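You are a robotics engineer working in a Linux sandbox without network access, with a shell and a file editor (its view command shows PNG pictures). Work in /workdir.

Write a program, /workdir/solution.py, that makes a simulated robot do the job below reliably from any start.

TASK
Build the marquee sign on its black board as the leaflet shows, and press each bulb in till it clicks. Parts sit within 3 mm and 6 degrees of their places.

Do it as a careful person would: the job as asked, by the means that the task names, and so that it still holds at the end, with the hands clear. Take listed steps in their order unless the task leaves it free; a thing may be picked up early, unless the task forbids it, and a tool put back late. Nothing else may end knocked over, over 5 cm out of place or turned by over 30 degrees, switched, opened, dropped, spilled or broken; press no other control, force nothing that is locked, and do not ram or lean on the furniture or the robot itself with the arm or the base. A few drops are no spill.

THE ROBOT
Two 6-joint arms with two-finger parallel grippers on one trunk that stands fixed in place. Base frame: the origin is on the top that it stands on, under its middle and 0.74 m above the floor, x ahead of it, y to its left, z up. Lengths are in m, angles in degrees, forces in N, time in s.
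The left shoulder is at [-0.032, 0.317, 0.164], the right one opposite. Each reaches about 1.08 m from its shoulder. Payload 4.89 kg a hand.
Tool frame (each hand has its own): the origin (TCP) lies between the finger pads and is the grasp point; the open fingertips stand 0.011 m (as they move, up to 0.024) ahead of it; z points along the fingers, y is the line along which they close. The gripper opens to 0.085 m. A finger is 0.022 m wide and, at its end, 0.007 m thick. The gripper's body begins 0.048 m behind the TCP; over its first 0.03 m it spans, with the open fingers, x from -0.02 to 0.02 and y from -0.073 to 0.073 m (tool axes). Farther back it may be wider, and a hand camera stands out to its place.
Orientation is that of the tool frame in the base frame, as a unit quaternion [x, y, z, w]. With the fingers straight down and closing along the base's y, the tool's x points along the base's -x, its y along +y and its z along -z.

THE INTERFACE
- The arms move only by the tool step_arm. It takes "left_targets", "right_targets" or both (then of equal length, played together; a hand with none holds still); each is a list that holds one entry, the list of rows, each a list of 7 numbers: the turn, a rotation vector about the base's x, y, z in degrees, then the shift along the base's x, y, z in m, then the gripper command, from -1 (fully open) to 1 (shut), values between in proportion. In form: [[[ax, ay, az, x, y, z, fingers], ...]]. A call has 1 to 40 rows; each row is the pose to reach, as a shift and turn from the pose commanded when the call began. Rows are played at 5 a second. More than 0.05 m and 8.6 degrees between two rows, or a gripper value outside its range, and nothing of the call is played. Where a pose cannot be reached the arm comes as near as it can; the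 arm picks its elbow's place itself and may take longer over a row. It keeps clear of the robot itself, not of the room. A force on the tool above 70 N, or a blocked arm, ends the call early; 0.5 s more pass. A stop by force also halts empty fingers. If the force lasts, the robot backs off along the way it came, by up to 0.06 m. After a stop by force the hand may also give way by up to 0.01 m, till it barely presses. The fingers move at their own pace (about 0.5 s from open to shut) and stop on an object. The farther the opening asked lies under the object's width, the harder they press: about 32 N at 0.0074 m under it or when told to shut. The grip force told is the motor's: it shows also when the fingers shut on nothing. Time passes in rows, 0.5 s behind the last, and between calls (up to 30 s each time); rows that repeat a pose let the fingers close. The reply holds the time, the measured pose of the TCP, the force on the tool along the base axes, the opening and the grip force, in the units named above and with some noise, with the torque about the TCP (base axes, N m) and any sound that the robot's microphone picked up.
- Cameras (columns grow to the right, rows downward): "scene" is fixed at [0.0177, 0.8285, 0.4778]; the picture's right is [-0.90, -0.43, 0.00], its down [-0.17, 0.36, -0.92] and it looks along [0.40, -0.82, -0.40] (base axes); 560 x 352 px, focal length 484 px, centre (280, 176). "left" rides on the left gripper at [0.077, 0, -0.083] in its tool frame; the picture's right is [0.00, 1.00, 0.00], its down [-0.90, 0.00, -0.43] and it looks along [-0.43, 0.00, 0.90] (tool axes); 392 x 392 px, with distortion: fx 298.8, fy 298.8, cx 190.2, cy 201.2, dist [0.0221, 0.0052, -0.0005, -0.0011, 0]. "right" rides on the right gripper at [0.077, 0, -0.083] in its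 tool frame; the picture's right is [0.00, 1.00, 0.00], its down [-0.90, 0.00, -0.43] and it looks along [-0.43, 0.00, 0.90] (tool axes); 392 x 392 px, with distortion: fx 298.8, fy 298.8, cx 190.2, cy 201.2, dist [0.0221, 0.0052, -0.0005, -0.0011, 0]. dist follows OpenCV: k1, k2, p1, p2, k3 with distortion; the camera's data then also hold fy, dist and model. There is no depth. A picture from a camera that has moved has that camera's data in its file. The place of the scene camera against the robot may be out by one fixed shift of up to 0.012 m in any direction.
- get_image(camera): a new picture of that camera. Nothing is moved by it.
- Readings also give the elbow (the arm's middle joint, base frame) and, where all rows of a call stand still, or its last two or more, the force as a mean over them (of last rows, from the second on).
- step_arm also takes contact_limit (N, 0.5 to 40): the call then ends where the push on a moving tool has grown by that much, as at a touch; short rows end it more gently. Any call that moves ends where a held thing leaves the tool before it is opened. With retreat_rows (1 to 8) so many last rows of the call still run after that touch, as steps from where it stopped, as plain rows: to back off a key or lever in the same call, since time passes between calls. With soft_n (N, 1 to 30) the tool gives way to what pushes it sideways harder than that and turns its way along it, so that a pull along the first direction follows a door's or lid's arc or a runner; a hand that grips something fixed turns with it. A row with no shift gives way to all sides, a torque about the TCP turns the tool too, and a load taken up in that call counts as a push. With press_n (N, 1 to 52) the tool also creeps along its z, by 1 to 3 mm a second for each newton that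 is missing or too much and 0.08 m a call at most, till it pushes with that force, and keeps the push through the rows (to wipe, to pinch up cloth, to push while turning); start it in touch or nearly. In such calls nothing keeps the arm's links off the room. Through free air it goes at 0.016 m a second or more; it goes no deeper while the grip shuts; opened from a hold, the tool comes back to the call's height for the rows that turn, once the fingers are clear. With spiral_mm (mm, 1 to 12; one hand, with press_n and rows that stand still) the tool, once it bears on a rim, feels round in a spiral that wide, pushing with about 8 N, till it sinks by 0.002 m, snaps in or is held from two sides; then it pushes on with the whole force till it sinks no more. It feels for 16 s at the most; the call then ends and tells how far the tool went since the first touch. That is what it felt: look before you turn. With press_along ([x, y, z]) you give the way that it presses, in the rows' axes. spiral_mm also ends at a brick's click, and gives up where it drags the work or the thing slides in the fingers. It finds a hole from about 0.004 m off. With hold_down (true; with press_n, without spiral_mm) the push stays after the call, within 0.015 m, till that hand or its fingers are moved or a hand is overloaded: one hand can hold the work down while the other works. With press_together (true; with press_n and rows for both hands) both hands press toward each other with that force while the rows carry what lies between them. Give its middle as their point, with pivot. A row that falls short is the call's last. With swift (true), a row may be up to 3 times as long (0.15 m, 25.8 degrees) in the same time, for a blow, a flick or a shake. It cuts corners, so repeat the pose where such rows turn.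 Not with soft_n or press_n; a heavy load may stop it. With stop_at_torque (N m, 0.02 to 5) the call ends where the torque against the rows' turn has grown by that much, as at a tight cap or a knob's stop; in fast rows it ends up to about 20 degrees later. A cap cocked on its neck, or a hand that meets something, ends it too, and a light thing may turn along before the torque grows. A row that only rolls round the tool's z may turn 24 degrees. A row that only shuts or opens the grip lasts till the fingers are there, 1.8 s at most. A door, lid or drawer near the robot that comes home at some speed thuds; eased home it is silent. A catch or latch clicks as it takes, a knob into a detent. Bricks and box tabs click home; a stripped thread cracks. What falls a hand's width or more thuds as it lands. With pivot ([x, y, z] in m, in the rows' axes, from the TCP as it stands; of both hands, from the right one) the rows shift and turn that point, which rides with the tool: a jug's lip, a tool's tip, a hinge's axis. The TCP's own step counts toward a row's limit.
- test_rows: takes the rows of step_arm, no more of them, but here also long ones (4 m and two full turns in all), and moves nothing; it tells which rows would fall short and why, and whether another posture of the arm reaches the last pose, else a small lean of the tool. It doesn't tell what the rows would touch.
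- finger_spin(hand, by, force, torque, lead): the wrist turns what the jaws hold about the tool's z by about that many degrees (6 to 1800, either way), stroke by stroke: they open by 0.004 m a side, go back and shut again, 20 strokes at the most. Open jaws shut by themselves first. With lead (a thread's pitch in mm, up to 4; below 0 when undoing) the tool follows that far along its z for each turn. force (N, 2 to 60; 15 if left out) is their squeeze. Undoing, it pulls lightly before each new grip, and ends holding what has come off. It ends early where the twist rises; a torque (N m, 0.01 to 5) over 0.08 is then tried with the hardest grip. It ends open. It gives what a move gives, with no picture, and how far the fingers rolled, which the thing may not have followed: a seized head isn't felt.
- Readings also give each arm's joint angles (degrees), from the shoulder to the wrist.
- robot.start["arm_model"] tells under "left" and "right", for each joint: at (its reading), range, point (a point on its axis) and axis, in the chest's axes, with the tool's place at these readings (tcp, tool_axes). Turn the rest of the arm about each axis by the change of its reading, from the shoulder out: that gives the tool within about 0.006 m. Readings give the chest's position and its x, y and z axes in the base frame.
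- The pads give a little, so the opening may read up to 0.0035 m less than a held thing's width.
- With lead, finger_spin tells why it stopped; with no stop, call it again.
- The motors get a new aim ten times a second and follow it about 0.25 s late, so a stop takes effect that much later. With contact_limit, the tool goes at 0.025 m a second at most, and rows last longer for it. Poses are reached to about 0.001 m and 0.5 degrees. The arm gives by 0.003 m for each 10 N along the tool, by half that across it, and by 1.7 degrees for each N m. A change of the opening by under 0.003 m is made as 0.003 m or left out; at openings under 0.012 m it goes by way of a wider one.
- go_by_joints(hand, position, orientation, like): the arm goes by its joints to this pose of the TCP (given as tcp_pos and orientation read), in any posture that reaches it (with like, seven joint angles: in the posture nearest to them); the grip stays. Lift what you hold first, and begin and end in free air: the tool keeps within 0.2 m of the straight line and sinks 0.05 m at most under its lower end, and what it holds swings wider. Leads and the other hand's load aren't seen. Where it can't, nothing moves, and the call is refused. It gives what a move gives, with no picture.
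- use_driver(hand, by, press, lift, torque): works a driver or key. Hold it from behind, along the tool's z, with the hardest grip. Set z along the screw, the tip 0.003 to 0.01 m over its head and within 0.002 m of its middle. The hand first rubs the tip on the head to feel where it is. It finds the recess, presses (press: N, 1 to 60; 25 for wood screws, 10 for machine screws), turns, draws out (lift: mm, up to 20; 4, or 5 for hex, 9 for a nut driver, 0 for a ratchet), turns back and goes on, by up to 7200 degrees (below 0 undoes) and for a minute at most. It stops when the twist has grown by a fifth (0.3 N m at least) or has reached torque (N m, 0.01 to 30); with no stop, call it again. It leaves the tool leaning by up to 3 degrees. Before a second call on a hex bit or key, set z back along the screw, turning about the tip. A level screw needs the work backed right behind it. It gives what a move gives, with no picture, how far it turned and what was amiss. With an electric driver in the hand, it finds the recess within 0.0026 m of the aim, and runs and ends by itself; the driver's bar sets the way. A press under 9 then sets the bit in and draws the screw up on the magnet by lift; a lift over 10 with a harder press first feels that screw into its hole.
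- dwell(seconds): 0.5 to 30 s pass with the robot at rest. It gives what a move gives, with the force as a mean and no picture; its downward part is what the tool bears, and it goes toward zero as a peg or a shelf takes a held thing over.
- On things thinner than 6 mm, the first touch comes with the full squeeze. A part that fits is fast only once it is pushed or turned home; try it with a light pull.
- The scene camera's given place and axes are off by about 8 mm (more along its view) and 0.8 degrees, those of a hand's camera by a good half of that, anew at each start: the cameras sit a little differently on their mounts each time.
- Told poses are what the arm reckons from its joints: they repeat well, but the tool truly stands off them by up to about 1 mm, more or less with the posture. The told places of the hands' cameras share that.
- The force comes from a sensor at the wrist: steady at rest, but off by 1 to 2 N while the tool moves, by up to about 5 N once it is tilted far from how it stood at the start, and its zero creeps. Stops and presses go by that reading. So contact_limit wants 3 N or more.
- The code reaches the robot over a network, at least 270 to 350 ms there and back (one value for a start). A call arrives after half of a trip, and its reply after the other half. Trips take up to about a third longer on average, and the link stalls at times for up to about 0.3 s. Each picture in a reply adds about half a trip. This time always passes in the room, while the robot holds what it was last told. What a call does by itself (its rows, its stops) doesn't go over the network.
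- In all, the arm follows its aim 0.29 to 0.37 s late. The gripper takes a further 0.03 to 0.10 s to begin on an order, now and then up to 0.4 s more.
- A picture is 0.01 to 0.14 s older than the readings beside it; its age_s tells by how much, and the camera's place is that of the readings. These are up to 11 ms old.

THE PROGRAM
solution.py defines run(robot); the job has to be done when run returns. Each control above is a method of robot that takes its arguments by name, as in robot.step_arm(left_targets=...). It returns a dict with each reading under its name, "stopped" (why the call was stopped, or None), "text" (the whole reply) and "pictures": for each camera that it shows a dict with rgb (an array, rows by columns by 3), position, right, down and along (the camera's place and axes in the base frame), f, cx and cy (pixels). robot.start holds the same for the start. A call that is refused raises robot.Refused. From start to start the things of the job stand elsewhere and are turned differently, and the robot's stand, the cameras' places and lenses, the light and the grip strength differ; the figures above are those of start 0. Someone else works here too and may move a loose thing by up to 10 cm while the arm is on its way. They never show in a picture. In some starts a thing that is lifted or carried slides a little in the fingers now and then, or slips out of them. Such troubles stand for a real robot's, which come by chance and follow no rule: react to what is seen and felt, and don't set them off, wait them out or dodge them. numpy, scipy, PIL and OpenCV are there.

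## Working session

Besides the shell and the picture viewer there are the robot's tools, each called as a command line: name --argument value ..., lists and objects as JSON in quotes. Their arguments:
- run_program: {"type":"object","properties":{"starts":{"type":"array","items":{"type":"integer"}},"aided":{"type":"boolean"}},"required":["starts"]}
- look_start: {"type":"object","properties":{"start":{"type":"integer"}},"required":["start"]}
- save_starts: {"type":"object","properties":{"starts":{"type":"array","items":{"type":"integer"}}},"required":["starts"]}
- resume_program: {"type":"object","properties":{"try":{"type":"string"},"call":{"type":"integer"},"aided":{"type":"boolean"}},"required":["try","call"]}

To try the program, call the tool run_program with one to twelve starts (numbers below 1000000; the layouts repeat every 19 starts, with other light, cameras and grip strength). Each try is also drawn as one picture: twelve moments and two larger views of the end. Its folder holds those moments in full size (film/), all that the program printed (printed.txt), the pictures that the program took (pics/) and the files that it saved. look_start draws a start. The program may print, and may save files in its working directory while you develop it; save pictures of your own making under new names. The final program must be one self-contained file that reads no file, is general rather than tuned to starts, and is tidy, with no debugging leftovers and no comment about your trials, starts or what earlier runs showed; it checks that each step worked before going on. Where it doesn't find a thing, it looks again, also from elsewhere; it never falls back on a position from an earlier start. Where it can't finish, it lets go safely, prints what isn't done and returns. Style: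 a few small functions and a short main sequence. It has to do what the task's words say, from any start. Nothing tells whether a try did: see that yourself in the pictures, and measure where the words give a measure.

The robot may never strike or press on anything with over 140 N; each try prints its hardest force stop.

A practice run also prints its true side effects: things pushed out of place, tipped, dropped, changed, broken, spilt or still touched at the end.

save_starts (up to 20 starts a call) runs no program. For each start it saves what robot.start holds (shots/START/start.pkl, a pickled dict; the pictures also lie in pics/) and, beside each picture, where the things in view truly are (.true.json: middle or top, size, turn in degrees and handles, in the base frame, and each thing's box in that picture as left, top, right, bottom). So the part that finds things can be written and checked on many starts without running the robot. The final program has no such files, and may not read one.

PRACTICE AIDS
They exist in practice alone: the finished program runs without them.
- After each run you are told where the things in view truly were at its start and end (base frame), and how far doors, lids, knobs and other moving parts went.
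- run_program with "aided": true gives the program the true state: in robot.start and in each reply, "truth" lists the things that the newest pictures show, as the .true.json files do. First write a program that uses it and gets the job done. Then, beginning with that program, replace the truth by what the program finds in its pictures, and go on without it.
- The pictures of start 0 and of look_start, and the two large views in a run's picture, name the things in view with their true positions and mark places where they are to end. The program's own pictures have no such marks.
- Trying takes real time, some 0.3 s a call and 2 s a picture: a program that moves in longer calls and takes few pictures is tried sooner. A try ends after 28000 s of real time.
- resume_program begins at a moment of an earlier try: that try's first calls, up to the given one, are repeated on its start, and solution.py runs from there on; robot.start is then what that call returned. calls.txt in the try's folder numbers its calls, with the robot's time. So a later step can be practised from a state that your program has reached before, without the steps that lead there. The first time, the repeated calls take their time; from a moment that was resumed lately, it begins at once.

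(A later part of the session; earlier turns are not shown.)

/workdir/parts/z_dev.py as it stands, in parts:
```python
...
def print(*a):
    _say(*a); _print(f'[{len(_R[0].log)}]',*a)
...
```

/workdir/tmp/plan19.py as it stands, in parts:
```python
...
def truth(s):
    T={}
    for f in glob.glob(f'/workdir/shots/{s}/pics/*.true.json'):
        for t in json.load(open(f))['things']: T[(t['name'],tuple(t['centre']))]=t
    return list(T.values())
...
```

```bash
cd /workdir && cat parts/e_job.py parts/z_dev.py; ls runs tmp shots | head -120
```

```text
# ---------------------------------------------------------------- taking, bringing and letting go

Plan = namedtuple("Plan", "ease arm thing grip width spare")      # the grip is the tool's pose in the thing's frame


def pinches(frames, width, reach, aside=0.0):
    """Grips that point down the frames' z and close along their y, with the tips that far past their origins."""
    return np.array(frames) @ DOWN @ frame(aside, 0, reach - fingertip(width)), width


def letter_grips(letter):
    """An O is taken by a side wall, the B by its middle bar."""
    if letter.round:
        return [pinches([frame(x, yaw=yaw) for x in (-0.03375, 0.03375) for yaw in (90, -90)], 0.029, 0.011)]
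    return [pinches([frame(yaw=yaw) for yaw in (0, 180)], 0.025, 0.011)]


def slanted_grips(upright):
    """Grips on the globe from which the hand's camera sees the stem, so that the bulb can go into a post."""
    yaws = range(0, 360, 20) if upright else [0]
    return [pinches([frame(yaw=yaw, pitch=-35) for yaw in yaws], 2 * GLOBE, 0.007, 0.003)]


def overhead_grips():
    """Grips from above on a lying bulb: by the globe, by the collar, by the stem and by its two ends."""
    def at(*places):
        return [frame(pitch=-LYING) @ frame(along, yaw=yaw) @ frame(aside, yaw=flip)
                for along, yaw, aside in places for flip in (0, 180)]
    globe = at((0, 0, 0), (0, 0, 0.006), (0, 0, -0.006), (0, 18, 0), (0, -18, 0), (0, 32, 0.006), (0, -32, 0.006))
    ends = at((-0.0085, 90, 0), (-0.0085, 90, 0.006), (-0.0085, 90, -0.006))
    return [pinches(globe, 2 * GLOBE, 0.008), pinches(at((-0.023, 0, 0)), 0.0188, 0.008),
            pinches(at((-0.0315, 0, 0)), 0.0076, 0.009), pinches(ends, 0.0425, 0.009)]


def ease(bench, arm, thing, tools, width, spare):
    """How easily a hand gets into and out of tool poses round a thing; -1 where it cannot."""
    blocks = bench.blocks(but=thing)
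    rooms = np.array([arm.room(tools, width, blocks)] + [arm.room(tools @ frame(z=-back), width + spare, blocks)
                                                         for back in (0, 0.007, 0.014, 0.025, 0.045)])
    effort = np.abs(arm.solve(tools) - arm.joints).max(1) + 2 * (arm is not bench.active)
    return np.where(rooms.min(0) > 0.0012, np.minimum(rooms, spare / 2).mean(0) - 1e-4 * effort, -1)


def plan_grip(bench, thing, grips, homes=()):
    """The easiest way to take a thing that also lets it be put at one of its homes; after a failure, the next."""
    plans = []
    for arm, (poses, width), spare in itertools.product(bench.arms, grips, (0.012, 0.006)):
        eases = ease(bench, arm, thing, thing.pose @ poses, width, spare)
        if len(homes):
            eases = np.minimum(eases, np.max([ease(bench, arm, thing, home @ poses, width, spare)
                                              for home in homes], axis=0))
        plans += [Plan(value, arm, thing, pose, width, spare) for value, pose in zip(eases, poses) if value > 0]
    plans.sort(key=lambda plan: -plan.ease)
    return plans[thing.tries // 2 % len(plans)] if plans else None


def take(bench, plan, view):
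    """Take a thing that a view has just shown, after a second look from close by."""
    _, arm, thing, grip, width, spare = plan
    thing.tries += 1
    bench.travel(arm, thing.pose @ grip @ frame(z=-0.045), width + spare, below=0.04)
    match = fit(thing, thing.pose, [view, bench.look(arm)], reaches=(6, 4, 3, 2))
    if match.share < 0.45:
        raise Retry(f"the {thing.name} is no longer where it was")
    thing.pose, goal = match.pose, match.pose @ grip
    arm.touch(goal @ frame(z=-0.032), goal, 5)
    if not close_to(arm.pose, goal, 0.003, 3):
        arm.go(goal @ frame(z=-0.045))
        raise Retry(f"the fingers met something on the way to the {thing.name}")
    arm.set_fingers(0.0)
    if not -0.0045 < arm.gap - width < 0.003:
        arm.set_fingers(width + spare)
        arm.go(goal @ frame(z=-0.045))
        raise Retry(f"the fingers did not get hold of the {thing.name}")
    arm.thing, arm.held = thing, inverse(arm.pose) @ thing.pose
    arm.go(raised(arm.pose, 0.03))
    arm.check_hold()


def easiest(bench, arm, places, bonus=0.0):
    """Of several places for what a hand holds, the one where it is easiest to let go."""
    eases = np.minimum(ease(bench, arm, arm.thing, places @ inverse(arm.held), arm.gap, 0.008), 1 + bonus)
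    if eases.max() < 0:
        raise Retry(f"there is no room to put the {arm.thing.name}")
    return places[eases.argmax()]


def bring(bench, arm, homes, clear):
    """Bring what a hand holds over a home on the board, by what its camera shows of both.

    It ends that far above the home. Gives the tool's pose with the thing at home.
    """
    home = inverse(bench.board.pose) @ easiest(bench, arm, bench.board.pose @ homes)
    bench.travel(arm, raised(bench.board.pose @ home @ inverse(arm.held), clear + 0.03), below=0.05)
    for _ in range(3):
        arm.check_hold()
        view = bench.look(arm)
        held = fit(arm.thing, arm.pose @ arm.held, [view], arm.thing.slip, (16, 10, 6, 3, 2))
        hiding = [put_balls(held.pose, arm.thing.balls)] + [put_balls(bench.board.seat(post), Bulb.balls[:2])
                                                            for post in bench.board.filled]
        board = fit(bench.board, bench.board.pose, [view.without(np.vstack(hiding))],
                    np.array([0.002, 0.002, 0.002, 0.005, 0.005, 0.01]), (6, 4, 3, 2))
        if held.share < 0.4:
            raise Retry(f"the {arm.thing.name} does not show in the hand as it should")
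        if board.count > 40 and board.share < 0.25:
            raise Retry("the board is no longer where it was")
        arm.held = inverse(arm.pose) @ held.pose
        goal = board.pose @ home @ inverse(arm.held)
        if close_to(arm.pose, raised(goal, clear), 0.004, 4):
            break
        if arm.touch(raised(goal, clear + 0.015), raised(goal, clear), 6):
            raise Retry("the hand met something over the board")
    return goal


def let_go(arm):
    arm.set_fingers(arm.gap + 0.01)
    arm.thing.pose, arm.thing = arm.pose @ arm.held, None
    arm.go(arm.pose @ frame(z=-0.035))


def lay_down(bench, arm):
    """Lay a letter back where it was taken, or a bulb on the rack where a slanted grip can take it."""
    thing, places, next_grip = arm.thing, arm.thing.pose[None], 0.0
    if isinstance(thing, Bulb):
        places = bench.rack.pose @ np.array([frame(x, y, GLOBE, yaw, LYING) for x in (-0.058, 0, 0.058)
                                             for y in (-0.029, 0.029) for yaw in range(0, 360, 30)])
        (grip, width), = slanted_grips(upright=False)
        next_grip = np.max([ease(bench, hand, thing, places @ grip, width, 0.012) for hand in bench.arms], 0) - 1
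    goal = easiest(bench, arm, places, next_grip) @ inverse(arm.held)
    bench.travel(arm, raised(goal, 0.04), below=0.04)
    arm.touch(raised(goal, 0.02), raised(goal, -0.003), 4)
    let_go(arm)
    if isinstance(thing, Bulb):
        bench.bulbs[bench.bulbs.index(thing)] = Bulb(thing.pose)


def recover(bench):
    """After a failure: empty the hands, and look again at the board, the rack and where a thing fell."""
    for arm in bench.arms:
        if arm.thing and arm.gap < 0.003:
            arm.thing.pose, arm.thing = flattened(arm.pose @ arm.held, 0.03), None
        elif arm.thing:
            arm.go(raised(arm.pose, 0.04))
            lay_down(bench, arm)
    for part in (bench.board, bench.rack):
        bench.spot_bulbs(bench.inspect(part, 0.33))


# ---------------------------------------------------------------- the job

def sits(bench, letter):
    """Whether a letter lies flat on the board at its place, by a new look."""
    bench.track(bench.board, bench.inspect(letter, 0.24))
    return any(close_to(letter.pose, bench.board.pose @ home, 0.003, 4) for home in letter.homes)


def set_letter(bench, letter):
    view = bench.inspect(letter, 0.2)
    plan = plan_grip(bench, letter, letter_grips(letter), bench.board.pose @ letter.homes)
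    if plan is None:
        raise Retry(f"no hand can take the {letter.name}")
    take(bench, plan, view)
    arm = plan.arm
    goal = bring(bench, arm, letter.homes, POST + 0.007)
    arm.touch(raised(goal, POST + 0.004), raised(goal, -0.002), 8)
    if arm.pose[2, 3] > goal[2, 3] + 0.001:
        arm.press(12, soft_n=3)
    if arm.pose[2, 3] > goal[2, 3] + POST - 0.003:
        arm.press(12, spiral_mm=4)
    arm.check_hold()
    if arm.pose[2, 3] > goal[2, 3] + 0.006:
        raise Retry(f"the {letter.name} did not go over its posts")
    let_go(arm)
    if not sits(bench, letter):
        raise Retry(f"the {letter.name} does not sit right")
    bench.mounted.append(letter)


def plan_bulb(bench, bulbs):
    """The bulb to take next and how: one with room for a slanted grip, else one that is laid on the rack first."""
    for (least, tries), slanted in itertools.product(((0.0035, 2), (0.0, 4), (0.0, 99)), (True, False)):
        for bulb in sorted(bulbs, key=lambda bulb: (bulb.tries, not bulb.upright)):
            if bulb.tries < tries and (slanted or not bulb.upright):
                plan = plan_grip(bench, bulb, slanted_grips(bulb.upright) if slanted else overhead_grips())
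                if plan and plan.ease > least:
                    return plan, slanted
    return None, False


def fetch_bulb(bench):
    """Take a bulb in a slanted grip. Gives the arm that holds it."""
    search = bench.lookouts(0.3, bench.rack.pose[:3, 3])
    for _ in range(2 * len(LOOKOUTS)):
        plan, _ = plan_bulb(bench, bench.bulbs)
        view = bench.look_at(plan.thing.pose[:3, 3], 0.22) if plan else next(search, None)
        if view is None:
            break
        if not bench.track(bench.rack, view):
            continue
        bench.spot_bulbs(view)
        near = [bulb for bulb in bench.bulbs if plan and norm(bulb.pose[:3, 3] - plan.thing.pose[:3, 3]) < 0.04]
        plan, slanted = plan_bulb(bench, near)
        if plan:
            take(bench, plan, view)
            plan.thing.upright = False
            if slanted:
                return plan.arm
            lay_down(bench, plan.arm)
    raise Retry("no bulb is to be found where a hand can take it")


def set_bulb(bench, post):
    arm = fetch_bulb(bench)
    homes = np.array([frame(*POSTS[post] + COLLAR * UP, yaw) for yaw in range(0, 360, 15)])
    goal = bring(bench, arm, homes, STEM - COLLAR + 0.007)
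    arm.clicked = False
    arm.touch(raised(goal, STEM - COLLAR + 0.004), raised(goal, 0.004), 4)
    arm.press(30, spiral_mm=4)
    if not arm.clicked:
        raise Retry("the bulb did not click")
    bench.bulbs.remove(arm.thing)
    bench.board.filled.append(post)
    let_go(arm)


def withdraw(bench):
    """Lay down what is still held and take both hands up and away."""
    for arm in (bench.active, bench.other(bench.active)):
        try:
            if arm.thing and arm.gap > 0.003:
                lay_down(bench, arm)
            bench.travel(arm, arm.rests()[0], WIDE)
        except (Retry, bench.robot.Refused) as trouble:
            print(f"The {arm.side} hand stays where it is: {trouble}")


def run(robot):
    bench = Bench(robot)
    try:
        survey(bench)
        for letter in bench.letters:
            attempt(lambda: set_letter(bench, letter), 6, lambda: recover(bench))
        for post in range(len(POSTS)):
            attempt(lambda: set_bulb(bench, post), 6, lambda: recover(bench))
        print("The sign is built.")
    except (Retry, GiveUp, robot.Refused) as trouble:
        print(f"Not done: {3 - len(bench.mounted)} letters and {12 - len(bench.board.filled)} bulbs, because {trouble}.")
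    withdraw(bench)


# ---- development wrapper
import pickle, time, traceback
np.set_printoptions(precision=4,suppress=True,linewidth=160)
_L=[]; _R=[None]
def _say(*a):
    _L.append(f'[{len(_R[0].log)}] '+' '.join(str(x) for x in a))
def _p(p): return f'{p[:3,3]} {Rotation.from_matrix(p[:3,:3]).as_euler("ZYX",degrees=True).round(1)}'
class _Rec:
    def __init__(s, robot):
        s._r=robot; s.start=robot.start; s.Refused=robot.Refused; s.log=[]; s.fits=[]
    def __getattr__(s, name):
        def f(**kw):
            rep=getattr(s._r,name)(**kw); s.log.append((name,kw,rep))
            if rep.get('stopped') or rep.get('heard'): _say('   stop:',str(rep.get('stopped'))[:90],'| heard',rep.get('heard'))
            return rep
        return f
def _wrap(name,desc):
    g=globals(); f=g[name]
    def w(*a,**k):
        _say(name,desc(*a,**k)); return f(*a,**k)
    g[name]=w
_wrap('take',lambda b,p,v:f'{p.thing.name} {p.arm.side} ease {p.ease:.4f} w {p.width:.4f} sp {p.spare} at {_p(p.thing.pose)} known {len(b.bulbs)}')
_wrap('set_bulb',lambda b,p:p); _wrap('lay_down',lambda b,a:a.side); _wrap('recover',lambda b:''); _wrap('let_go',lambda a:f'{_p(a.pose@a.held)} gap {a.gap}')
_fit=fit
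def fit(thing,start,views,play=None,reaches=(8,5,3,2,2)):
    m=_fit(thing,start,views,play,reaches); who=traceback.extract_stack(limit=2)[0].name
    if who in ('take','bring','track','check_sign','seated'):
        s,t=between(start,m.pose); _say(f'   {who} {thing.name} share {m.share:.2f} n {m.count} moved {(s*1000).round(1)} {t.round(1)}')
        _R[0].fits.append((len(_R[0].log),who,thing.name,start,m.pose,m.share,m.count))
    return m
_find=Bench.find
def _f(s,part,views=()):
    _find(s,part,views); _say('find',part.name,_p(part.pose))
Bench.find=_f
_cal=calibrate
def calibrate(b,a):
    _cal(b,a); _say('cal',a.side,_p(a.mount),'board',_p(b.board.pose)); _R[0].fits.append((len(_R[0].log),'cal',a.side,a.mount))
_print=print
def print(*a):
    _say(*a); _print(f'[{len(_R[0].log)}]',*a)
_run=run
def run(robot):
    r=_R[0]=_Rec(robot); t=time.process_time()
    try: _run(r)
    except Exception: _L.append(traceback.format_exc()); _print(traceback.format_exc()[-500:])
    finally:
        pickle.dump((r.start,r.log),open('log.pkl','wb')); pickle.dump(r.fits,open('fits.pkl','wb')); open('trace.txt','w').write('\n'.join(_L)+'\n')
        _print('cpu',round(time.process_time()-t),'calls',len(r.log),'pics',sum(l[0]=='get_image' for l in r.log))
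runs:
002_start3
003_start11
004_start11
005_start0
005_start5
006_start0
007_start0
008_start0
008_start11

shots:
0
1
10
11
12
13
14
15
16
17
18
2
3
4
5
6
7
8
9

tmp:
cal11.npy
calls.py
hov.py
job.py
lib0.py
m0.png
m10.png
m2.py
m3.py
meas.py
mont.py
mv.py
o1.txt
o2.txt
plan19.py
rl.py
sol.py
t1.py
t2.py
t3.py
t4.py
t5.py
v.png
v1.png
```

```bash
cd /workdir && cat tmp/rl.py tmp/calls.py tmp/hov.py tmp/plan19.py; cat runs/008_start11/trace.txt | cut -c1-170 | tail -120
```

```text
"""helpers for reading logs"""
import sys,pickle,time,glob,json; sys.path.insert(0,'/workdir')
import numpy as np, cv2
np.set_printoptions(precision=4,suppress=True,linewidth=170)
def load(run):
    d=glob.glob(f'/workdir/runs/{run}*')[0]
    return pickle.load(open(d+'/log.pkl','rb'))
def pics(log):
    return [(i,kw['camera'],rep['pictures'][kw['camera']]) for i,(n,kw,rep) in enumerate(log) if n=='get_image']
def montage(ims,nc=4,sc=1.0,out='/workdir/tmp/v.png',labels=None):
    ims=[np.ascontiguousarray(cv2.resize(np.clip(i,0,255).astype(np.uint8),None,fx=sc,fy=sc,interpolation=cv2.INTER_AREA if sc<1 else cv2.INTER_CUBIC)) for i in ims]
    if labels:
        for im,l in zip(ims,labels): cv2.putText(im,str(l),(3,14),0,0.5,(255,0,0),1)
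    while len(ims)%nc: ims.append(ims[0]*0)
    cv2.imwrite(out,np.vstack([np.hstack(ims[i:i+nc]) for i in range(0,len(ims),nc)])[:,:,::-1])
if __name__=='__main__':
    st,log=load(sys.argv[1]); P=pics(log); a,b=int(sys.argv[2]),int(sys.argv[3])
    P=P[a:b]; montage([p['rgb'] for _,_,p in P],int(sys.argv[5]),float(sys.argv[4]),labels=[f'{a+k}:c{i}{c[0]}' for k,(i,c,_) in enumerate(P)])
def views(run,lib=None):
    import lib as L
    st,log=load(run)
    class R: pass
    r=R(); r.start=st; b=L.Bench(r); V=[]
    for i,(n,kw,rep) in enumerate(log):
        if n=='get_image':
            a=b.arms[kw['camera']=='right']; r.get_image=lambda camera,rep=rep: rep
            v=b.look(a); v.call=i; v.truth=rep.get('truth'); V.append(v)
        elif 'left_tcp_pos' in rep:
            for a in b.arms: a.read(rep)
    return b,V
def show(n,p):
    from scipy.spatial.transform import Rotation
    print(n,None if p is None else (p[:3,3],Rotation.from_matrix(p[:3,:3]).as_euler('ZYX',degrees=True).round(1)))
def fits(run,b=None):
    F=pickle.load(open(glob.glob(f'/workdir/runs/{run}*')[0]+'/fits.pkl','rb'))
    for f in F:
        if f[1]=='cal' and b: b.arms[f[2]=='right'].mount=f[3]
    return [f for f in F if f[1]!='cal']
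def overlay(view,items,sc=3,gain=None):
    import lib as L
    im=view.rgb*(gain or 170/view.light); im=cv2.resize(np.clip(im,0,255).astype(np.uint8),None,fx=sc,fy=sc,interpolation=cv2.INTER_CUBIC)
    for thing,pose in items:
        pts,nor,pix,plain=L.match_edges(view,thing,pose,2); pr=view.project(L.put(pose,pts)) if len(pts) else []
        for q,f,w in zip(pr,pix,plain):
            ok=w>0.5 and np.linalg.norm(q-f)<0.9
            cv2.circle(im,tuple(np.round(((q+0.5)*sc-0.5)*16).astype(int)),24,(0,255,255) if ok else (255,0,0),-1,cv2.LINE_AA,4)
    return im
from rl import *
st,log=load(sys.argv[1])
for i in range(int(sys.argv[2]),min(int(sys.argv[3]),len(log))):
    n,kw,rep=log[i]
    if n=='get_image':
        print(i,'pic',kw['camera'], [(t['name'][8:14],t['centre'],t['yaw'],t['tilt']) for t in (rep.get('truth') or []) if len(sys.argv)>4 and sys.argv[4] in t['name']]); continue
    s='left' if 'left_targets' in kw else 'right'; rows=kw.get(s+'_targets',[[[0]*7]])[0]
    print(i,s,len(rows),np.round(rows[-1],4),{k:v for k,v in kw.items() if 'targets' not in k},'->',rep['time'],rep[s+'_tcp_pos'],'F',rep[s+'_contact_force'],'M',rep[s+'_moment'],'gap',rep[s+'_finger_gap'],rep[s+'_grip_force'],rep.get('stopped') or '',rep.get('heard') or '')
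from rl import *
from lib import *
run=sys.argv[1]; b,V=views(run); F=fits(run,b); byc={v.call:v for v in V}; ims=[]; lab=[]
want=[int(c) for c in sys.argv[2:]]
for k,f in enumerate(F):
    if f[1]=='bring' and f[2]=='bulb':
        v=byc[f[0]-1]; bd=F[k+1][4]; p=f[4]; c=p[:3,3]-0.0087*p[:3,2]; tip=p[:3,3]-STEM*p[:3,2]
        posts=put(bd,POSTS); post=posts[norm(posts-tip).argmin()]
        s=unit((tip-v.pose[:3,3])*(1,1,0)); l=np.cross(UP,s); A=np.array([s,l,UP])
        T=[t for t in v.truth or [] if 'bulb' in t['name'] and norm(np.array(t['centre'])-c)<0.02]; B=[t for t in v.truth or [] if t['name']=='marquee board']
        txt=f'{v.call} share {f[5]:.2f} est tilt {np.degrees(A@p[:3,2])[:2].round(1)} tip-post {(A@(tip-post)*1000).round(1)}'
        if T: txt+=f' | true tilt {T[0]["tilt"]} est-true centre {(A@(c-T[0]["centre"])*1000).round(1)}'
        if B: txt+=f' post est-true {(A@(post-put(frame(*B[0]["centre"][:2],0.018,B[0]["yaw"]),POSTS)[norm(posts-tip).argmin()])*1000).round(1)}'
        print(txt)
        if v.call in want:
            u=Bulb(p); u.upright=False; im=overlay(v,[(u,p),(b.board,bd)],4); x,y=(v.project(tip[None])[0]*4).astype(int)
            ims.append(im[max(y-260,0):max(y-260,0)+640,x-260:x+260]); lab.append(v.call)
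if ims: montage(ims,min(3,len(ims)),labels=lab)
from rl import *
from job import *
def truth(s):
    T={}
    for f in glob.glob(f'/workdir/shots/{s}/pics/*.true.json'):
        for t in json.load(open(f))['things']: T[(t['name'],tuple(t['centre']))]=t
    return list(T.values())
def bench_of(s):
    class R: pass
    r=R(); r.start=pickle.load(open(f'/workdir/shots/{s}/start.pkl','rb')); b=Bench(r); k=0
    for t in truth(s):
        c=t['centre']; n=t['name']
        if n=='marquee board': b.board.pose=frame(c[0],c[1],PLATE,t['yaw'])
        if 'fittings' in n: b.rack.pose=frame(c[0],c[1],PLATE,t['yaw']+(90 if t['size'][0]<t['size'][1] else 0))
        if 'leaflet' in n: b.leaflet.pose=frame(c[0],c[1],0.041,t['yaw']+90)@frame(-0.0965)
        if 'letter' in n: b.letters[k].pose=frame(c[0],c[1],c[2]+0.009,t['yaw']); k+=1
        if 'bulb' in n:
            p=frame(*c,t['yaw']-90,t['tilt'])@frame(z=0.0087)
            if t['tilt']>50: p[2,3]=GLOBE
            b.bulbs.append(Bulb(p))
    return b
if __name__=='__main__':
  for s in map(int,sys.argv[1:]):
    b=bench_of(s); t=time.time(); out=[]
    if b.leaflet.pose is None: b.leaflet.pose=frame(0.505,-0.04,0.041); out.append('noleaf')
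    if b.rack.pose is None or b.board.pose is None: print(s,'no rack/board'); continue
    for l in b.letters:
        if l.pose is not None:
            p=plan_grip(b,l,letter_grips(l),b.board.pose@l.homes); out.append('L-' if p is None else f'L{p.arm.side[0]}{p.ease*1000:.1f}')
        l.pose=b.board.pose@l.homes[0]; b.mounted.append(l)
    n=len(b.bulbs)
    for post in range(n):
        p,sl=plan_bulb(b,b.bulbs)
        if p is None: out.append(f'STUCK {[u.pose[:2,3] for u in b.bulbs]}'); break
        b.active=p.arm
        out.append(('U' if p.thing.upright else 'S' if sl else f'O{p.width*1000:.0f}')+f'{p.arm.side[0]}{p.ease*1000:.1f}')
        g=p.grip if sl else slanted_grips(False)[0][0][0]
        homes=b.board.pose@np.array([frame(*POSTS[post]+COLLAR*UP,y) for y in range(0,360,15)])
        e=ease(b,p.arm,p.thing,homes@g,0.0252,0.008).max()
        if e<0.003: out.append(f'place{e:.4f}')
        b.bulbs.remove(p.thing); b.board.filled.append(post)
    print(s,n,' '.join(out),round(time.time()-t))
[58]    bring board share 0.96 n 186 moved [-1.5  0.7  0.1] [ 0.1  0.3 -0.5]
[60]    bring purple letter share 0.91 n 113 moved [ 0.2 -0.1  0. ] [-0.1  0.   0. ]
[60]    bring board share 0.94 n 113 moved [-1.2  0.8  0.5] [ 0.1  0.1 -0.5]
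[61] let_go [0.3501 0.0208 0.0344] [90.3  0.1  0.1] gap 0.0287
[65]    track purple letter share 1.00 n 191 moved [-0.3 -0.3 -1. ] [ 0.9 -0.3 -0.1]
[65]    track board share 0.99 n 538 moved [-1.   0.4 -0.1] [ 0.   0.  -0.5]
[68]    track green letter share 0.99 n 191 moved [ 0.9 -0.7  1.7] [-0.8  1.   0.2]
[68] take green letter left ease 0.0058 w 0.0290 sp 0.012 at [0.4018 0.4276 0.0288] [41.7 -0.3  0.1] known 11
[70]    take green letter share 0.92 n 161 moved [-0.  -0.2  0.1] [-0.1  0.4 -0.1]
[76]    bring green letter share 0.86 n 99 moved [ 0.5 -0.1  0.3] [-0.   0.   0.6]
[76]    bring board share 1.00 n 35 moved [-1.4 -0.4  0.2] [-0.   0.   0.5]
[78]    bring green letter share 0.85 n 98 moved [-0.3  0.1  0.3] [ 0.1 -0.   0.1]
[78]    bring board share 1.00 n 31 moved [-1.7 -0.1  0.2] [-0.   0.   0.6]
[79] let_go [ 0.3496 -0.0894  0.035 ] [-89.   -0.1  -0. ] gap 0.0287
[83]    track green letter share 0.99 n 191 moved [ 0.2 -0.4 -0.4] [ 1.2 -0.8 -0. ]
[83]    track board share 0.97 n 367 moved [-0.8 -0.   0.4] [ 0.  -0.   0.5]
[83] set_bulb 0
[85]    track rack share 0.99 n 101 moved [0.6 1.  0.6] [0.  0.  0.5]
[85] take bulb left ease 0.0055 w 0.0256 sp 0.012 at [ 0.2646 -0.3418  0.0361] [0.6 0.  0. ] known 11
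[85] Trying again: there is no free way
[85] recover 
[87]    track board share 1.00 n 579 moved [1.1 0.1 0.1] [ 0.1 -0.  -0. ]
[89]    track rack share 1.00 n 193 moved [-0.3 -0.8  0.3] [ 0.   0.  -0.5]
[89] set_bulb 0
[91]    track rack share 1.00 n 96 moved [0.5 0.3 0.1] [-0.  0. -0.]
[91] take bulb right ease 0.0053 w 0.0256 sp 0.012 at [ 0.264  -0.2834  0.0359] [0.1 0.  0. ] known 12
[93]    take bulb share 0.98 n 63 moved [-0. -0. -0.] [-0.1  0.1 -0. ]
[99]    bring bulb share 0.94 n 55 moved [ 1.2  0.5 -0. ] [ 0.4 -0.8 -0. ]
[99]    bring board share 0.81 n 137 moved [-0.8  0.6 -0.3] [ 0.1  0.4 -0.5]
[101]    bring bulb share 0.87 n 55 moved [-0.1 -0.2  0.1] [-0.4  0.1  0. ]
[101]    bring board share 0.70 n 141 moved [-1.1  0.4 -0.1] [-0.   0.1 -0.6]
[102]    stop: stopped in row 7 (right hand): the force on the tool changed by as much as was asked; the  | heard None
[103]    stop: stopped in row 13 (right hand): it sank and bears again, or is held from two sides; the co | heard snap
[103] let_go [0.3974 0.164  0.0544] [59.5 -0.8 -2.9] gap 0.0248
[105] set_bulb 1
[107]    track rack share 1.00 n 178 moved [-0.1 -0.2  0.1] [ 0.  0. -0.]
[107] take bulb right ease 0.0054 w 0.0256 sp 0.012 at [ 0.3221 -0.3417  0.036 ] [0.1 0.  0. ] known 11
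[109]    take bulb share 0.90 n 63 moved [-0.  -0.  -0.2] [-0.1  0.2 -0. ]
[114]    bring bulb share 0.95 n 55 moved [-0.7  0.7  0.8] [ 0.1 -1.3  0. ]
[114]    bring board share 0.81 n 188 moved [-2.   0.3  0.2] [-0.2  0.2 -0.6]
[116]    bring bulb share 0.75 n 55 moved [-0.3  0.   0. ] [-0.2  0.6 -0. ]
[116]    bring board share 0.79 n 164 moved [-1.7  0.2  0.1] [-0.   0.  -0.5]
[117]    stop: stopped in row 7 (right hand): the force on the tool changed by as much as was asked; the  | heard None
[118]    stop: stopped in row 13 (right hand): it sank and bears again, or is held from two sides; the co | heard snap
[118] let_go [0.302  0.1642 0.0546] [75.  -1.9 -3.2] gap 0.0245
[120] set_bulb 2
[122]    track rack share 1.00 n 160 moved [0.2 0.  0.2] [-0.  0.  0.]
[122] take bulb right ease 0.0054 w 0.0256 sp 0.012 at [ 0.3222 -0.2835  0.036 ] [0.1 0.  0. ] known 10
[124]    take bulb share 0.93 n 63 moved [-0.  -0.  -0.1] [-0.1  0.1 -0. ]
[129]    bring bulb share 0.95 n 55 moved [0.4 1.1 0. ] [ 0.1  0.9 -0. ]
[129]    bring board share 0.70 n 191 moved [-1.3  0.1 -0.1] [ 0.   0.2 -0.4]
[131]    bring bulb share 0.99 n 55 moved [0.1 0.  0.4] [-0.2  0.4  0. ]
[131]    bring board share 0.66 n 186 moved [-1.2  0.   0.1] [-0.1  0.3 -0.5]
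[132]    stop: stopped in row 7 (right hand): the force on the tool changed by as much as was asked; the  | heard None
[133]    stop: stopped in row 13 (right hand): it sank and bears again, or is held from two sides; the co | heard snap
[133] let_go [0.377  0.0975 0.0546] [60.  -2.9 -2.1] gap 0.0252
[135] set_bulb 3
[137]    track rack share 1.00 n 131 moved [-0.  -0.2  0.2] [-0.  0.  0.]
[137] take bulb right ease 0.0054 w 0.0256 sp 0.012 at [ 0.3222 -0.2258  0.0358] [0.1 0.  0. ] known 9
[139]    take bulb share 0.96 n 63 moved [0.1 0.2 0.1] [-0.1  0.  -0. ]
[144]    bring bulb share 0.92 n 53 moved [-0.2  1.3 -0.1] [ 0.1  1.2 -0. ]
[144]    bring board share 0.75 n 194 moved [-1.6 -0.3  0.1] [-0.2  0.2 -0.5]
[146]    bring bulb share 0.67 n 52 moved [-0.1  0.5 -0.1] [-1.1  0.6  0. ]
[146]    bring board share 0.67 n 174 moved [-1.8 -0.1  0.7] [-0.3 -0.2 -0.6]
[147]    stop: stopped in row 7 (right hand): the force on the tool changed by as much as was asked; the  | heard None
[148]    stop: stopped in row 13 (right hand): it sank and bears again, or is held from two sides; the co | heard snap
[148] let_go [0.3224 0.0975 0.054 ] [59.6 -4.7 -2.1] gap 0.0241
[150] set_bulb 4
[152]    track rack share 1.00 n 119 moved [-0.3  0.6 -0.1] [-0.  0.  0.]
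[152] take bulb right ease 0.0056 w 0.0256 sp 0.012 at [ 0.4379 -0.3409  0.0363] [ 0.1 -0.   0. ] known 8
[154]    take bulb share 0.95 n 63 moved [-0.1  0.  -0.3] [0.1 0.2 0. ]
[159]    bring bulb share 0.77 n 47 moved [-0.9 -0.2  0.4] [2.4 1.2 0. ]
[159]    bring board share 0.78 n 223 moved [-0.5 -0.9  0. ] [-0.2 -0.1 -0.6]
[161]    bring bulb share 0.58 n 52 moved [ 0.2 -0.4  0.2] [-0.7 -0.2  0. ]
[161]    bring board share 0.75 n 207 moved [-0.4 -0.7  0.4] [-0.3 -0.1 -0.6]
[162]    stop: stopped in row 6 (right hand): the force on the tool changed by as much as was asked; the  | heard None
[163]    stop: stopped in row 13 (right hand): it sank and bears again, or is held from two sides; the co | heard snap
[163] let_go [0.3498 0.0533 0.0551] [60.2 -0.9  2. ] gap 0.0245
[165] set_bulb 5
[167]    track rack share 1.00 n 95 moved [-0.   0.2  0.1] [ 0.  0. -0.]
[167] take bulb right ease 0.0054 w 0.0256 sp 0.012 at [ 0.2638 -0.341   0.0363] [ 0. -0.  0.] known 7
[169]    take bulb share 0.95 n 63 moved [-0.5 -0.3  0.1] [-0.2  0.3  0. ]
[174]    bring bulb share 0.84 n 49 moved [-0.4 -0.6  0.2] [ 2.1  0.7 -0. ]
[174]    bring board share 0.80 n 225 moved [ 0.1 -1.1  0.2] [-0.2 -0.1 -0.5]
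[176]    bring bulb share 0.89 n 55 moved [-0.6  0.2  0.1] [ 0.5  0.5 -0. ]
[176]    bring board share 0.79 n 208 moved [-0.2 -1.   0.4] [-0.3 -0.2 -0.5]
[177]    stop: stopped in row 5 (right hand): the force on the tool changed by as much as was asked; the  | heard None
[178]    stop: stopped in row 13 (right hand): it sank and bears again, or is held from two sides; the co | heard snap
[178] let_go [0.3975 0.0205 0.0553] [0.1 1.2 2.4] gap 0.0245
[180] set_bulb 6
[182]    track rack share 0.96 n 57 moved [-0.2  2.4 -0. ] [ 0.  -0.  -0.1]
[182] take bulb right ease 0.0054 w 0.0188 sp 0.012 at [ 0.2961 -0.4078  0.0127] [120.   82.  -10.7] known 6
[184]    take bulb share 0.84 n 73 moved [-0.2 -0.2 -0.1] [ 0.1 -0.   0.5]
[186] Trying again: the fingers met something on the way to the bulb
[186] recover 
[188]    track board share 0.97 n 389 moved [-1.  -0.4 -0.1] [ 0.   0.  -0.5]
[190]    track rack share 1.00 n 201 moved [-0.6 -0.7  0.3] [ 0.  0. -0.]
[190] set_bulb 6
[192]    track rack share 1.00 n 56 moved [ 0.6 -4.2  0. ] [-0. -0. -0.]
[192] take bulb right ease 0.0054 w 0.0256 sp 0.012 at [ 0.4682 -0.1493  0.0122] [-20.   82.   -6.1] known 6
[194]    take bulb share 0.77 n 71 moved [ 0.1  0.3 -0.4] [-0.1 -0.2  0.3]
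[197] lay_down right
[199]    stop: stopped in row 17 (right hand): the force on the tool changed by as much as was asked; the | heard None
[199] let_go [ 0.4083 -0.2547  0.0291] [-30.2  81.7  -0. ] gap 0.0252
[203]    track rack share 1.00 n 144 moved [ 0.3 -0.5  0.4] [0. 0. 0.]
[203] take bulb right ease 0.0045 w 0.0256 sp 0.012 at [ 0.409  -0.2541  0.0304] [-40.   82.   -9.2] known 6
[205]    take bulb share 0.92 n 73 moved [ 0.2  0.3 -1.9] [-0.1 -0.1  0.4]
[210]    bring bulb share 0.90 n 48 moved [-4.1  1.4  0.5] [ 2.8 -1.6 -0. ]
[210]    bring board share 0.80 n 229 moved [-1.4  0.9  0.2] [0.1 0.1 0.1]
[212]    bring bulb share 0.69 n 49 moved [ 0.8  0.1 -0.3] [ 0.9 -5.1  0. ]
[212]    bring board share 0.83 n 186 moved [-1.8  1.1  0.5] [0.1 0.3 0.1]
[214]    bring bulb share 0.80 n 51 moved [ 0.5  0.2 -0.4] [ 0.1 -0.8 -0. ]
[214]    bring board share 0.82 n 170 moved [-1.2  1.3  0.4] [0.1 0.2 0.1]
[215]    stop: stopped in row 5 (right hand): the force on the tool changed by as much as was asked; the  | heard None
[216] Trying again: the bulb did not click
[216] recover 
[217] lay_down right
[217] Not done: 0 letters and 6 bulbs, because there is no room to put the bulb.
[217] lay_down right
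[217] The right hand stays where it is: there is no room to put the bulb
```

```bash
cd /workdir && ls runs/008_start11 runs/008_start11/film; cat runs/008_start0/trace.txt | cut -c1-170 | tail -40
```

```text
runs/008_start11:
calls.txt
film
film.png
fits.pkl
log.pkl
pics
printed.txt
solution.py
trace.txt

runs/008_start11/film:
00_0s.png
01_32s.png
02_54s.png
03_94s.png
04_124s.png
05_166s.png
06_203s.png
07_262s.png
08_330s.png
09_416s.png
10_495s.png
11_586s.png
[57] let_go [ 0.2786 -0.0297  0.0343] [57.6 -0.   0. ] gap 0.0288
[61]    track purple letter share 0.97 n 191 moved [-0.1 -0.8 -0.5] [ 0.4 -0.6 -0. ]
[61]    track board share 0.99 n 491 moved [ 0.7 -1.1  0.2] [-0.   0.   0.2]
[63]    track green letter share 0.95 n 191 moved [0.5 0.6 0.6] [-0.6 -0.8 -0.1]
[63] take green letter left ease 0.0058 w 0.0290 sp 0.012 at [0.506  0.3884 0.0276] [72.5  2.4 10.5] known 12
[65]    take green letter share 0.86 n 156 moved [ 0.5 -0.1  0.8] [-0.2  1.   0.1]
[72]    bring green letter share 0.85 n 110 moved [ 0.3 -0.3  0.3] [-0.6 -1.   0.1]
[72]    bring board share 0.97 n 39 moved [-0.7  1.9 -0.3] [ 0.   0.  -0.2]
[74]    bring green letter share 0.87 n 111 moved [-0.1 -0.3  0. ] [-0.   0.   0.1]
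[74]    bring board share 1.00 n 33 moved [-0.3  1.7 -0.1] [ 0.  -0.  -0.2]
[75] let_go [ 0.2194 -0.1213  0.0342] [57.5 -0.1 -0.3] gap 0.0288
[79]    track green letter share 0.99 n 191 moved [-0.8  0.1 -0.9] [ 0.9 -0.4 -0.1]
[79]    track board share 0.99 n 378 moved [-0.4  1.9 -0.1] [-0.   0.  -0.2]
[79] set_bulb 0
[81]    track rack share 0.98 n 116 moved [-0.7  0.4  0.2] [0. 0. 0.]
[81] take bulb right ease 0.0052 w 0.0256 sp 0.012 at [ 0.2464 -0.3915  0.0356] [0.8 0.  0. ] known 12
[84]    take bulb share 0.92 n 63 moved [-0.3  0.  -0. ] [-0.   0.3 -0. ]
[89]    bring bulb share 0.96 n 54 moved [-1.  -0.2  0.5] [-0.2 -0.4 -0. ]
[89]    bring board share 0.79 n 126 moved [-0.1 -1.9  0.3] [-0.1  0.2  0.1]
[91]    bring bulb share 0.93 n 55 moved [-1.   0.   0.1] [-0.7 -2.3  0. ]
[91]    bring board share 0.68 n 131 moved [ 0.  -2.2  0. ] [0.  0.2 0.1]
[92]    stop: stopped in row 6 (right hand): the force on the tool changed by as much as was asked; the  | heard None
[93]    stop: stopped in row 13 (right hand): it sank and bears again, or is held from two sides; the co | heard snap
[93] let_go [0.3961 0.0652 0.0497] [73.8  0.9 -5. ] gap 0.0244
[95] set_bulb 1
[97]    track rack share 1.00 n 101 moved [0.4 0.3 0.4] [ 0.  0. -0.]
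[97] take bulb right ease 0.0053 w 0.0256 sp 0.012 at [ 0.246  -0.3331  0.0357] [0.8 0.  0. ] known 11
[99]    take bulb share 0.77 n 63 moved [-0.1 -0.   0. ] [-0.1  0.  -0. ]
[104]    bring bulb share 0.90 n 54 moved [ 0.1 -0.8 -0.3] [-0.5 -0.  -0. ]
[104]    bring board share 0.79 n 186 moved [-0.4 -1.5  0.9] [-0.3  0.3  0.1]
[106]    bring bulb share 0.83 n 55 moved [-1.3 -0.1  1. ] [-0.1 -1.2  0. ]
[106]    bring board share 0.66 n 164 moved [-0.5 -1.3  1.2] [-0.3 -0.1  0.2]
[107]    stop: stopped in row 5 (right hand): the force on the tool changed by as much as was asked; the  | heard None
[108]    stop: stopped in row 13 (right hand): it sank and bears again, or is held from two sides; the co | heard None
[108] Trying again: the bulb did not click
[108] recover 
[109] lay_down right
[109] Not done: 0 letters and 11 bulbs, because there is no room to put the bulb.
[109] lay_down right
[109] The right hand stays where it is: there is no room to put the bulb
```

View /workdir/runs/008_start11/film.png

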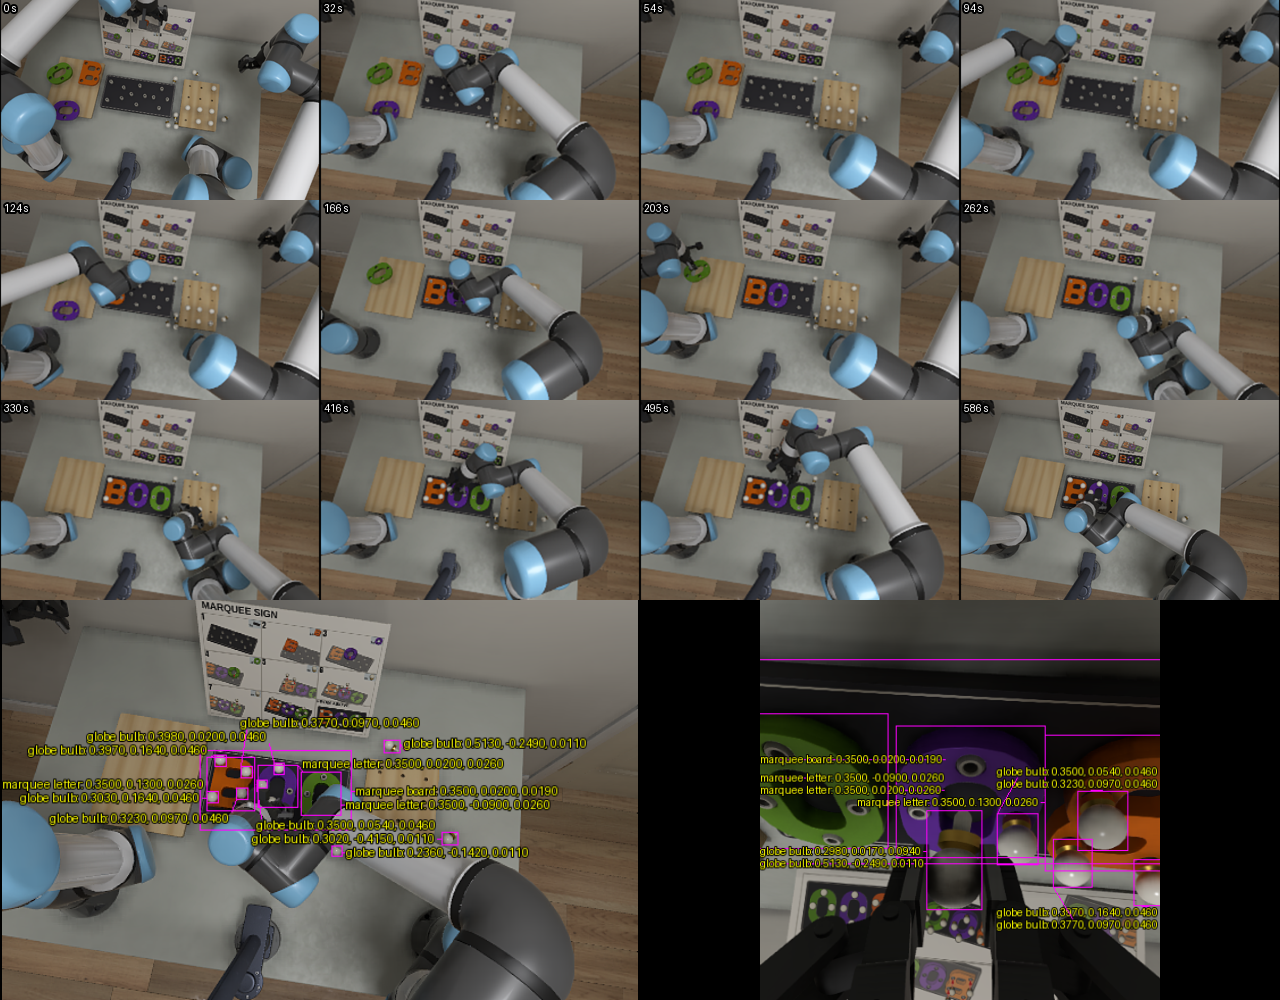

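```bash
cd /workdir/tmp && python3 hov.py 008_start11 100 175 213 && python3 calls.py 008_start11 94 106 | cut -c1-260
```

```text
98 share 0.94 est tilt [-0.5 -0.3] tip-post [ 0.4  0.8 37.2] | true tilt 1 est-true centre [ 0.6  1.1 -0.9] post est-true [-0.6  1.  -0.4]
100 share 0.87 est tilt [0.1 0. ] tip-post [ 0.  -0.1  6.9] | true tilt 1 est-true centre [ 0.3  0.2 -0.1] post est-true [-0.7  0.7 -0.3]
113 share 0.95 est tilt [-1.   0.3] tip-post [ 0.4  0.2 37.2] | true tilt 0 est-true centre [0.3 0.4 0.4] post est-true [-1.5  1.1 -0.1]
115 share 0.75 est tilt [0.6 0.2] tip-post [-0.7  0.   7.5] | true tilt 1 est-true centre [-0.   1.  -0.2] post est-true [-1.6  0.9 -0. ]
128 share 0.95 est tilt [ 0.8 -0.2] tip-post [ 1.4  1.1 37.8] | true tilt 0 est-true centre [ 0.2  0.5 -0.1] post est-true [-1.   0.9 -0.2]
130 share 0.99 est tilt [0.7 0.1] tip-post [-0.2  0.2  6.6] | true tilt 0 est-true centre [ 0.5  1.2 -0.2] post est-true [-0.7  0.8 -0.2]
143 share 0.92 est tilt [ 1.  -0.6] tip-post [ 1.1  0.7 36.6] | true tilt 0 est-true centre [ 0.9  0.4 -0.3] post est-true [-1.   1.  -0.2]
145 share 0.67 est tilt [1.2 0.3] tip-post [-0.5  0.1  6.7] | true tilt 1 est-true centre [ 0.7  0.6 -0.7] post est-true [-1.1  1.3  0.3]
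158 share 0.77 est tilt [-2.7  0.5] tip-post [ 2.7 -0.3 37.7] | true tilt 1 est-true centre [ 1.   0.6 -0.2] post est-true [-0.2  0.5 -0.1]
160 share 0.58 est tilt [ 1.  -0.5] tip-post [-0.9  0.7  6.4] | true tilt 3 est-true centre [0.6 0.1 0.9] post est-true [-0.1  0.4  0.2]
173 share 0.84 est tilt [-2.5  0.3] tip-post [ 2.4 -0.1 36.9] | true tilt 0 est-true centre [ 0.5 -0.3  0.5] post est-true [-0.7  0.1  0.3]
175 share 0.89 est tilt [-0.2 -0.3] tip-post [0.2 0.4 6.6] | true tilt 3 est-true centre [0.8 0.5 0.4] post est-true [-0.4  0.3  0.5]
209 share 0.90 est tilt [-1.5 -2.8] tip-post [-2.   2.4 37.2] | true tilt 3 est-true centre [-0.2  1.  -0.2] post est-true [-2.1  0.7  0.4]
211 share 0.69 est tilt [-5.2 -0.9] tip-post [4.  0.4 6.3] | true tilt 0 est-true centre [1.1 0.9 0.2] post est-true [-2.5  0.8  0.7]
213 share 0.80 est tilt [-0.5 -0.2] tip-post [ 0.6 -0.3  7.3] | true tilt 5 est-true centre [ 1.9  0.7 -0.9] post est-true [-2.   1.   0.5]
94 right 4 [0. 0. 0. 0. 0. 0. 1.] {} -> 256.2 [0.2578, -0.2734, 0.0478] F [0.7, 0.1, 1.0] M [0.01, 0.12, -0.04] gap 0.0248 44.0  
95 right 2 [0.   0.   0.   0.   0.   0.03 1.  ] {} -> 257.5 [0.2578, -0.2731, 0.0777] F [0.6, -0.4, -0.1] M [0.02, 0.07, -0.01] gap 0.0248 44.1  
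96 left 16 [  9.9183 -23.3757   5.1968   0.1274   0.4495   0.0896  -1.    ] {} -> 262.2 [0.5083, 0.4807, 0.329] F [-0.1, -0.4, -0.4] M [0.07, -0.04, 0.0] gap 0.0851 0.1  
97 right 16 [ 0.1861  0.4598 60.2322  0.1263  0.437   0.0383  1.    ] {} -> 266.4 [0.3836, 0.1642, 0.1159] F [1.2, -0.9, 0.1] M [0.12, 0.12, 0.07] gap 0.0248 43.7  
98 pic right []
99 right 12 [-0.2483  0.9162 -0.3675  0.0002 -0.0005 -0.03    1.    ] {'contact_limit': 6} -> 270.4 [0.3837, 0.1635, 0.0857] F [1.5, -1.0, -0.4] M [0.15, 0.12, 0.1] gap 0.0248 44.1  
100 pic right []
101 right 7 [ 0.0323  0.0234 -0.471  -0.      0.0001 -0.0146  1.    ] {'contact_limit': 4} -> 273.1 [0.3841, 0.1637, 0.0761] F [0.6, -0.7, 1.2] M [0.04, -0.03, 0.05] gap 0.0248 43.6 stopped in row 7 (right hand): the force on the tool changed by as much as was
102 right 13 [0. 0. 0. 0. 0. 0. 1.] {'press_n': 30, 'press_along': [0, 0, -1], 'spiral_mm': 4} -> 277.0 [0.3841, 0.1637, 0.0658] F [1.5, -0.2, 1.9] M [0.09, 0.07, 0.07] gap 0.0248 44.2 stopped in row 13 (right hand): it sank and bears again, or is held from tw
103 right 4 [0.     0.     0.     0.     0.     0.     0.1812] {} -> 279.0 [0.3841, 0.1637, 0.0658] F [1.3, -0.7, 0.6] M [0.09, 0.18, 0.07] gap 0.0343 0.1  
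104 right 2 [ 0.      0.      0.     -0.021   0.0006  0.028   0.1812] {} -> 280.3 [0.3631, 0.1645, 0.0938] F [1.3, -0.2, -0.4] M [0.03, 0.1, 0.02] gap 0.0343 0.0  
105 right 18 [ 0.9284 62.3323  0.2838 -0.007  -0.506   0.0542 -1.    ] {} -> 285.3 [0.3562, -0.3413, 0.1477] F [0.4, 1.4, -0.5] M [-0.16, 0.13, 0.09] gap 0.0851 0.0  
```

View /workdir/tmp/v.png

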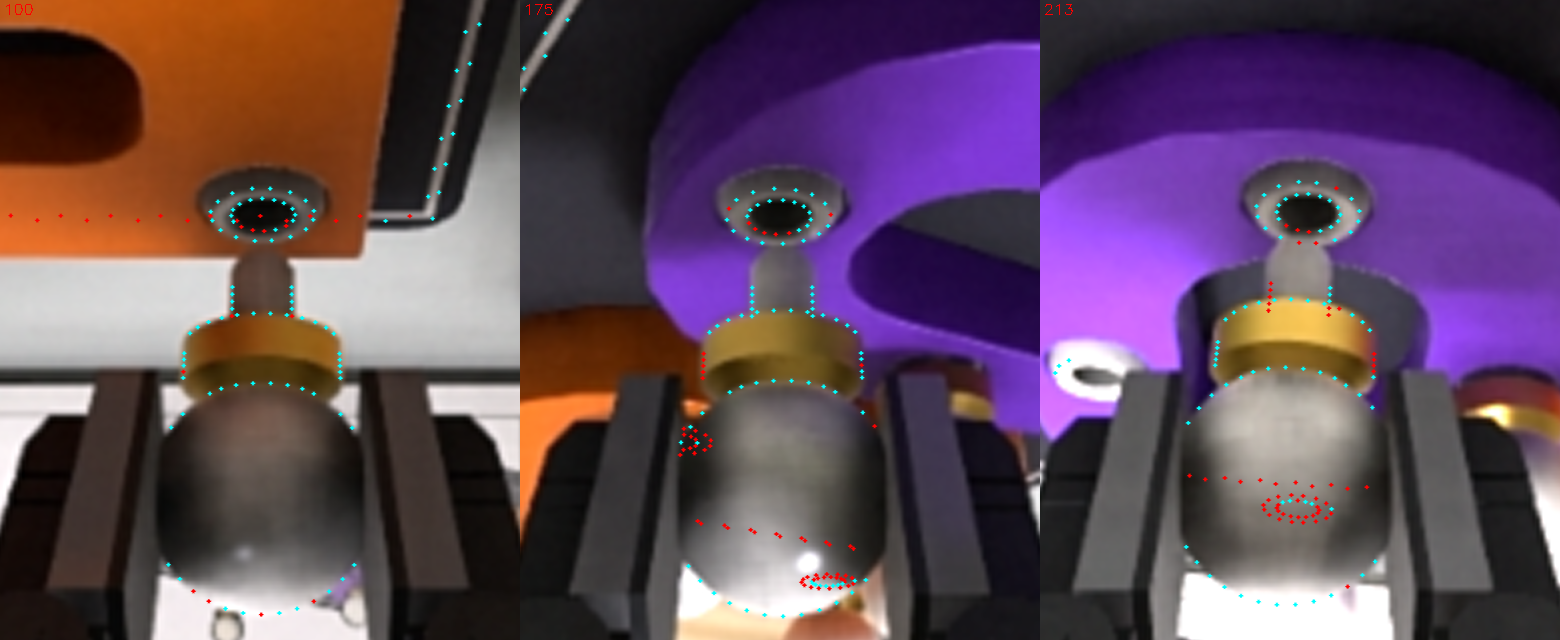

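```bash
cd /workdir/tmp && python3 - <<'E'
from plan19 import *
import collections
C=collections.Counter()
for s in range(19):
    for t in truth(s):
        if 'bulb' in t['name'] and t['tilt']>50: C[(t['name'],'lying',tuple(t['size']),t['centre'][2],t['tilt'])]+=1
        else: C[(t['name'],tuple(t['size']),t['centre'][2],t['tilt'] if t['tilt']<2 else 'tilted')]+=1
for k,v in sorted(C.items(),key=lambda kv:str(kv[0])): print(v,k)
print(truth(11)[0])
E
tail -30 /workdir/runs/008_start11/printed.txt | cut -c1-250
```

```text
115 ('globe bulb', 'lying', (0.026, 0.024, 0.043), 0.011, 82)
103 ('globe bulb', (0.026, 0.024, 0.043), 0.027, 0)
19 ('marquee board', (0.35, 0.17, 0.037), 0.019, 0)
4 ('marquee fittings board', (0.179, 0.239, 0.018), 0.009, 0)
9 ('marquee leaflet', (0.42, 0.193, 0.265), 0.133, 0)
1 ('marquee letter', (0.095, 0.125, 0.018), 0.016, 'tilted')
3 ('marquee letter', (0.095, 0.125, 0.018), 0.017, 'tilted')
4 ('marquee letter', (0.095, 0.125, 0.018), 0.018, 'tilted')
2 ('marquee letter', (0.095, 0.125, 0.018), 0.019, 'tilted')
3 ('marquee letter', (0.095, 0.125, 0.018), 0.021, 'tilted')
40 ('marquee letter', (0.095, 0.125, 0.018), 0.021, 0)
{'name': 'marquee board', 'centre': [0.35, 0.02, 0.019], 'size': [0.35, 0.17, 0.037], 'yaw': -90.0, 'tilt': 0, 'foot_top_z': [0.0, 0.037], 'box': [52, -6, 379, 5]}
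[85] Trying again: there is no free way
[186] Trying again: the fingers met something on the way to the bulb
[216] Trying again: the bulb did not click
[217] Not done: 0 letters and 6 bulbs, because there is no room to put the bulb.
[217] The right hand stays where it is: there is no room to put the bulb
cpu 63 calls 218 pics 66
```

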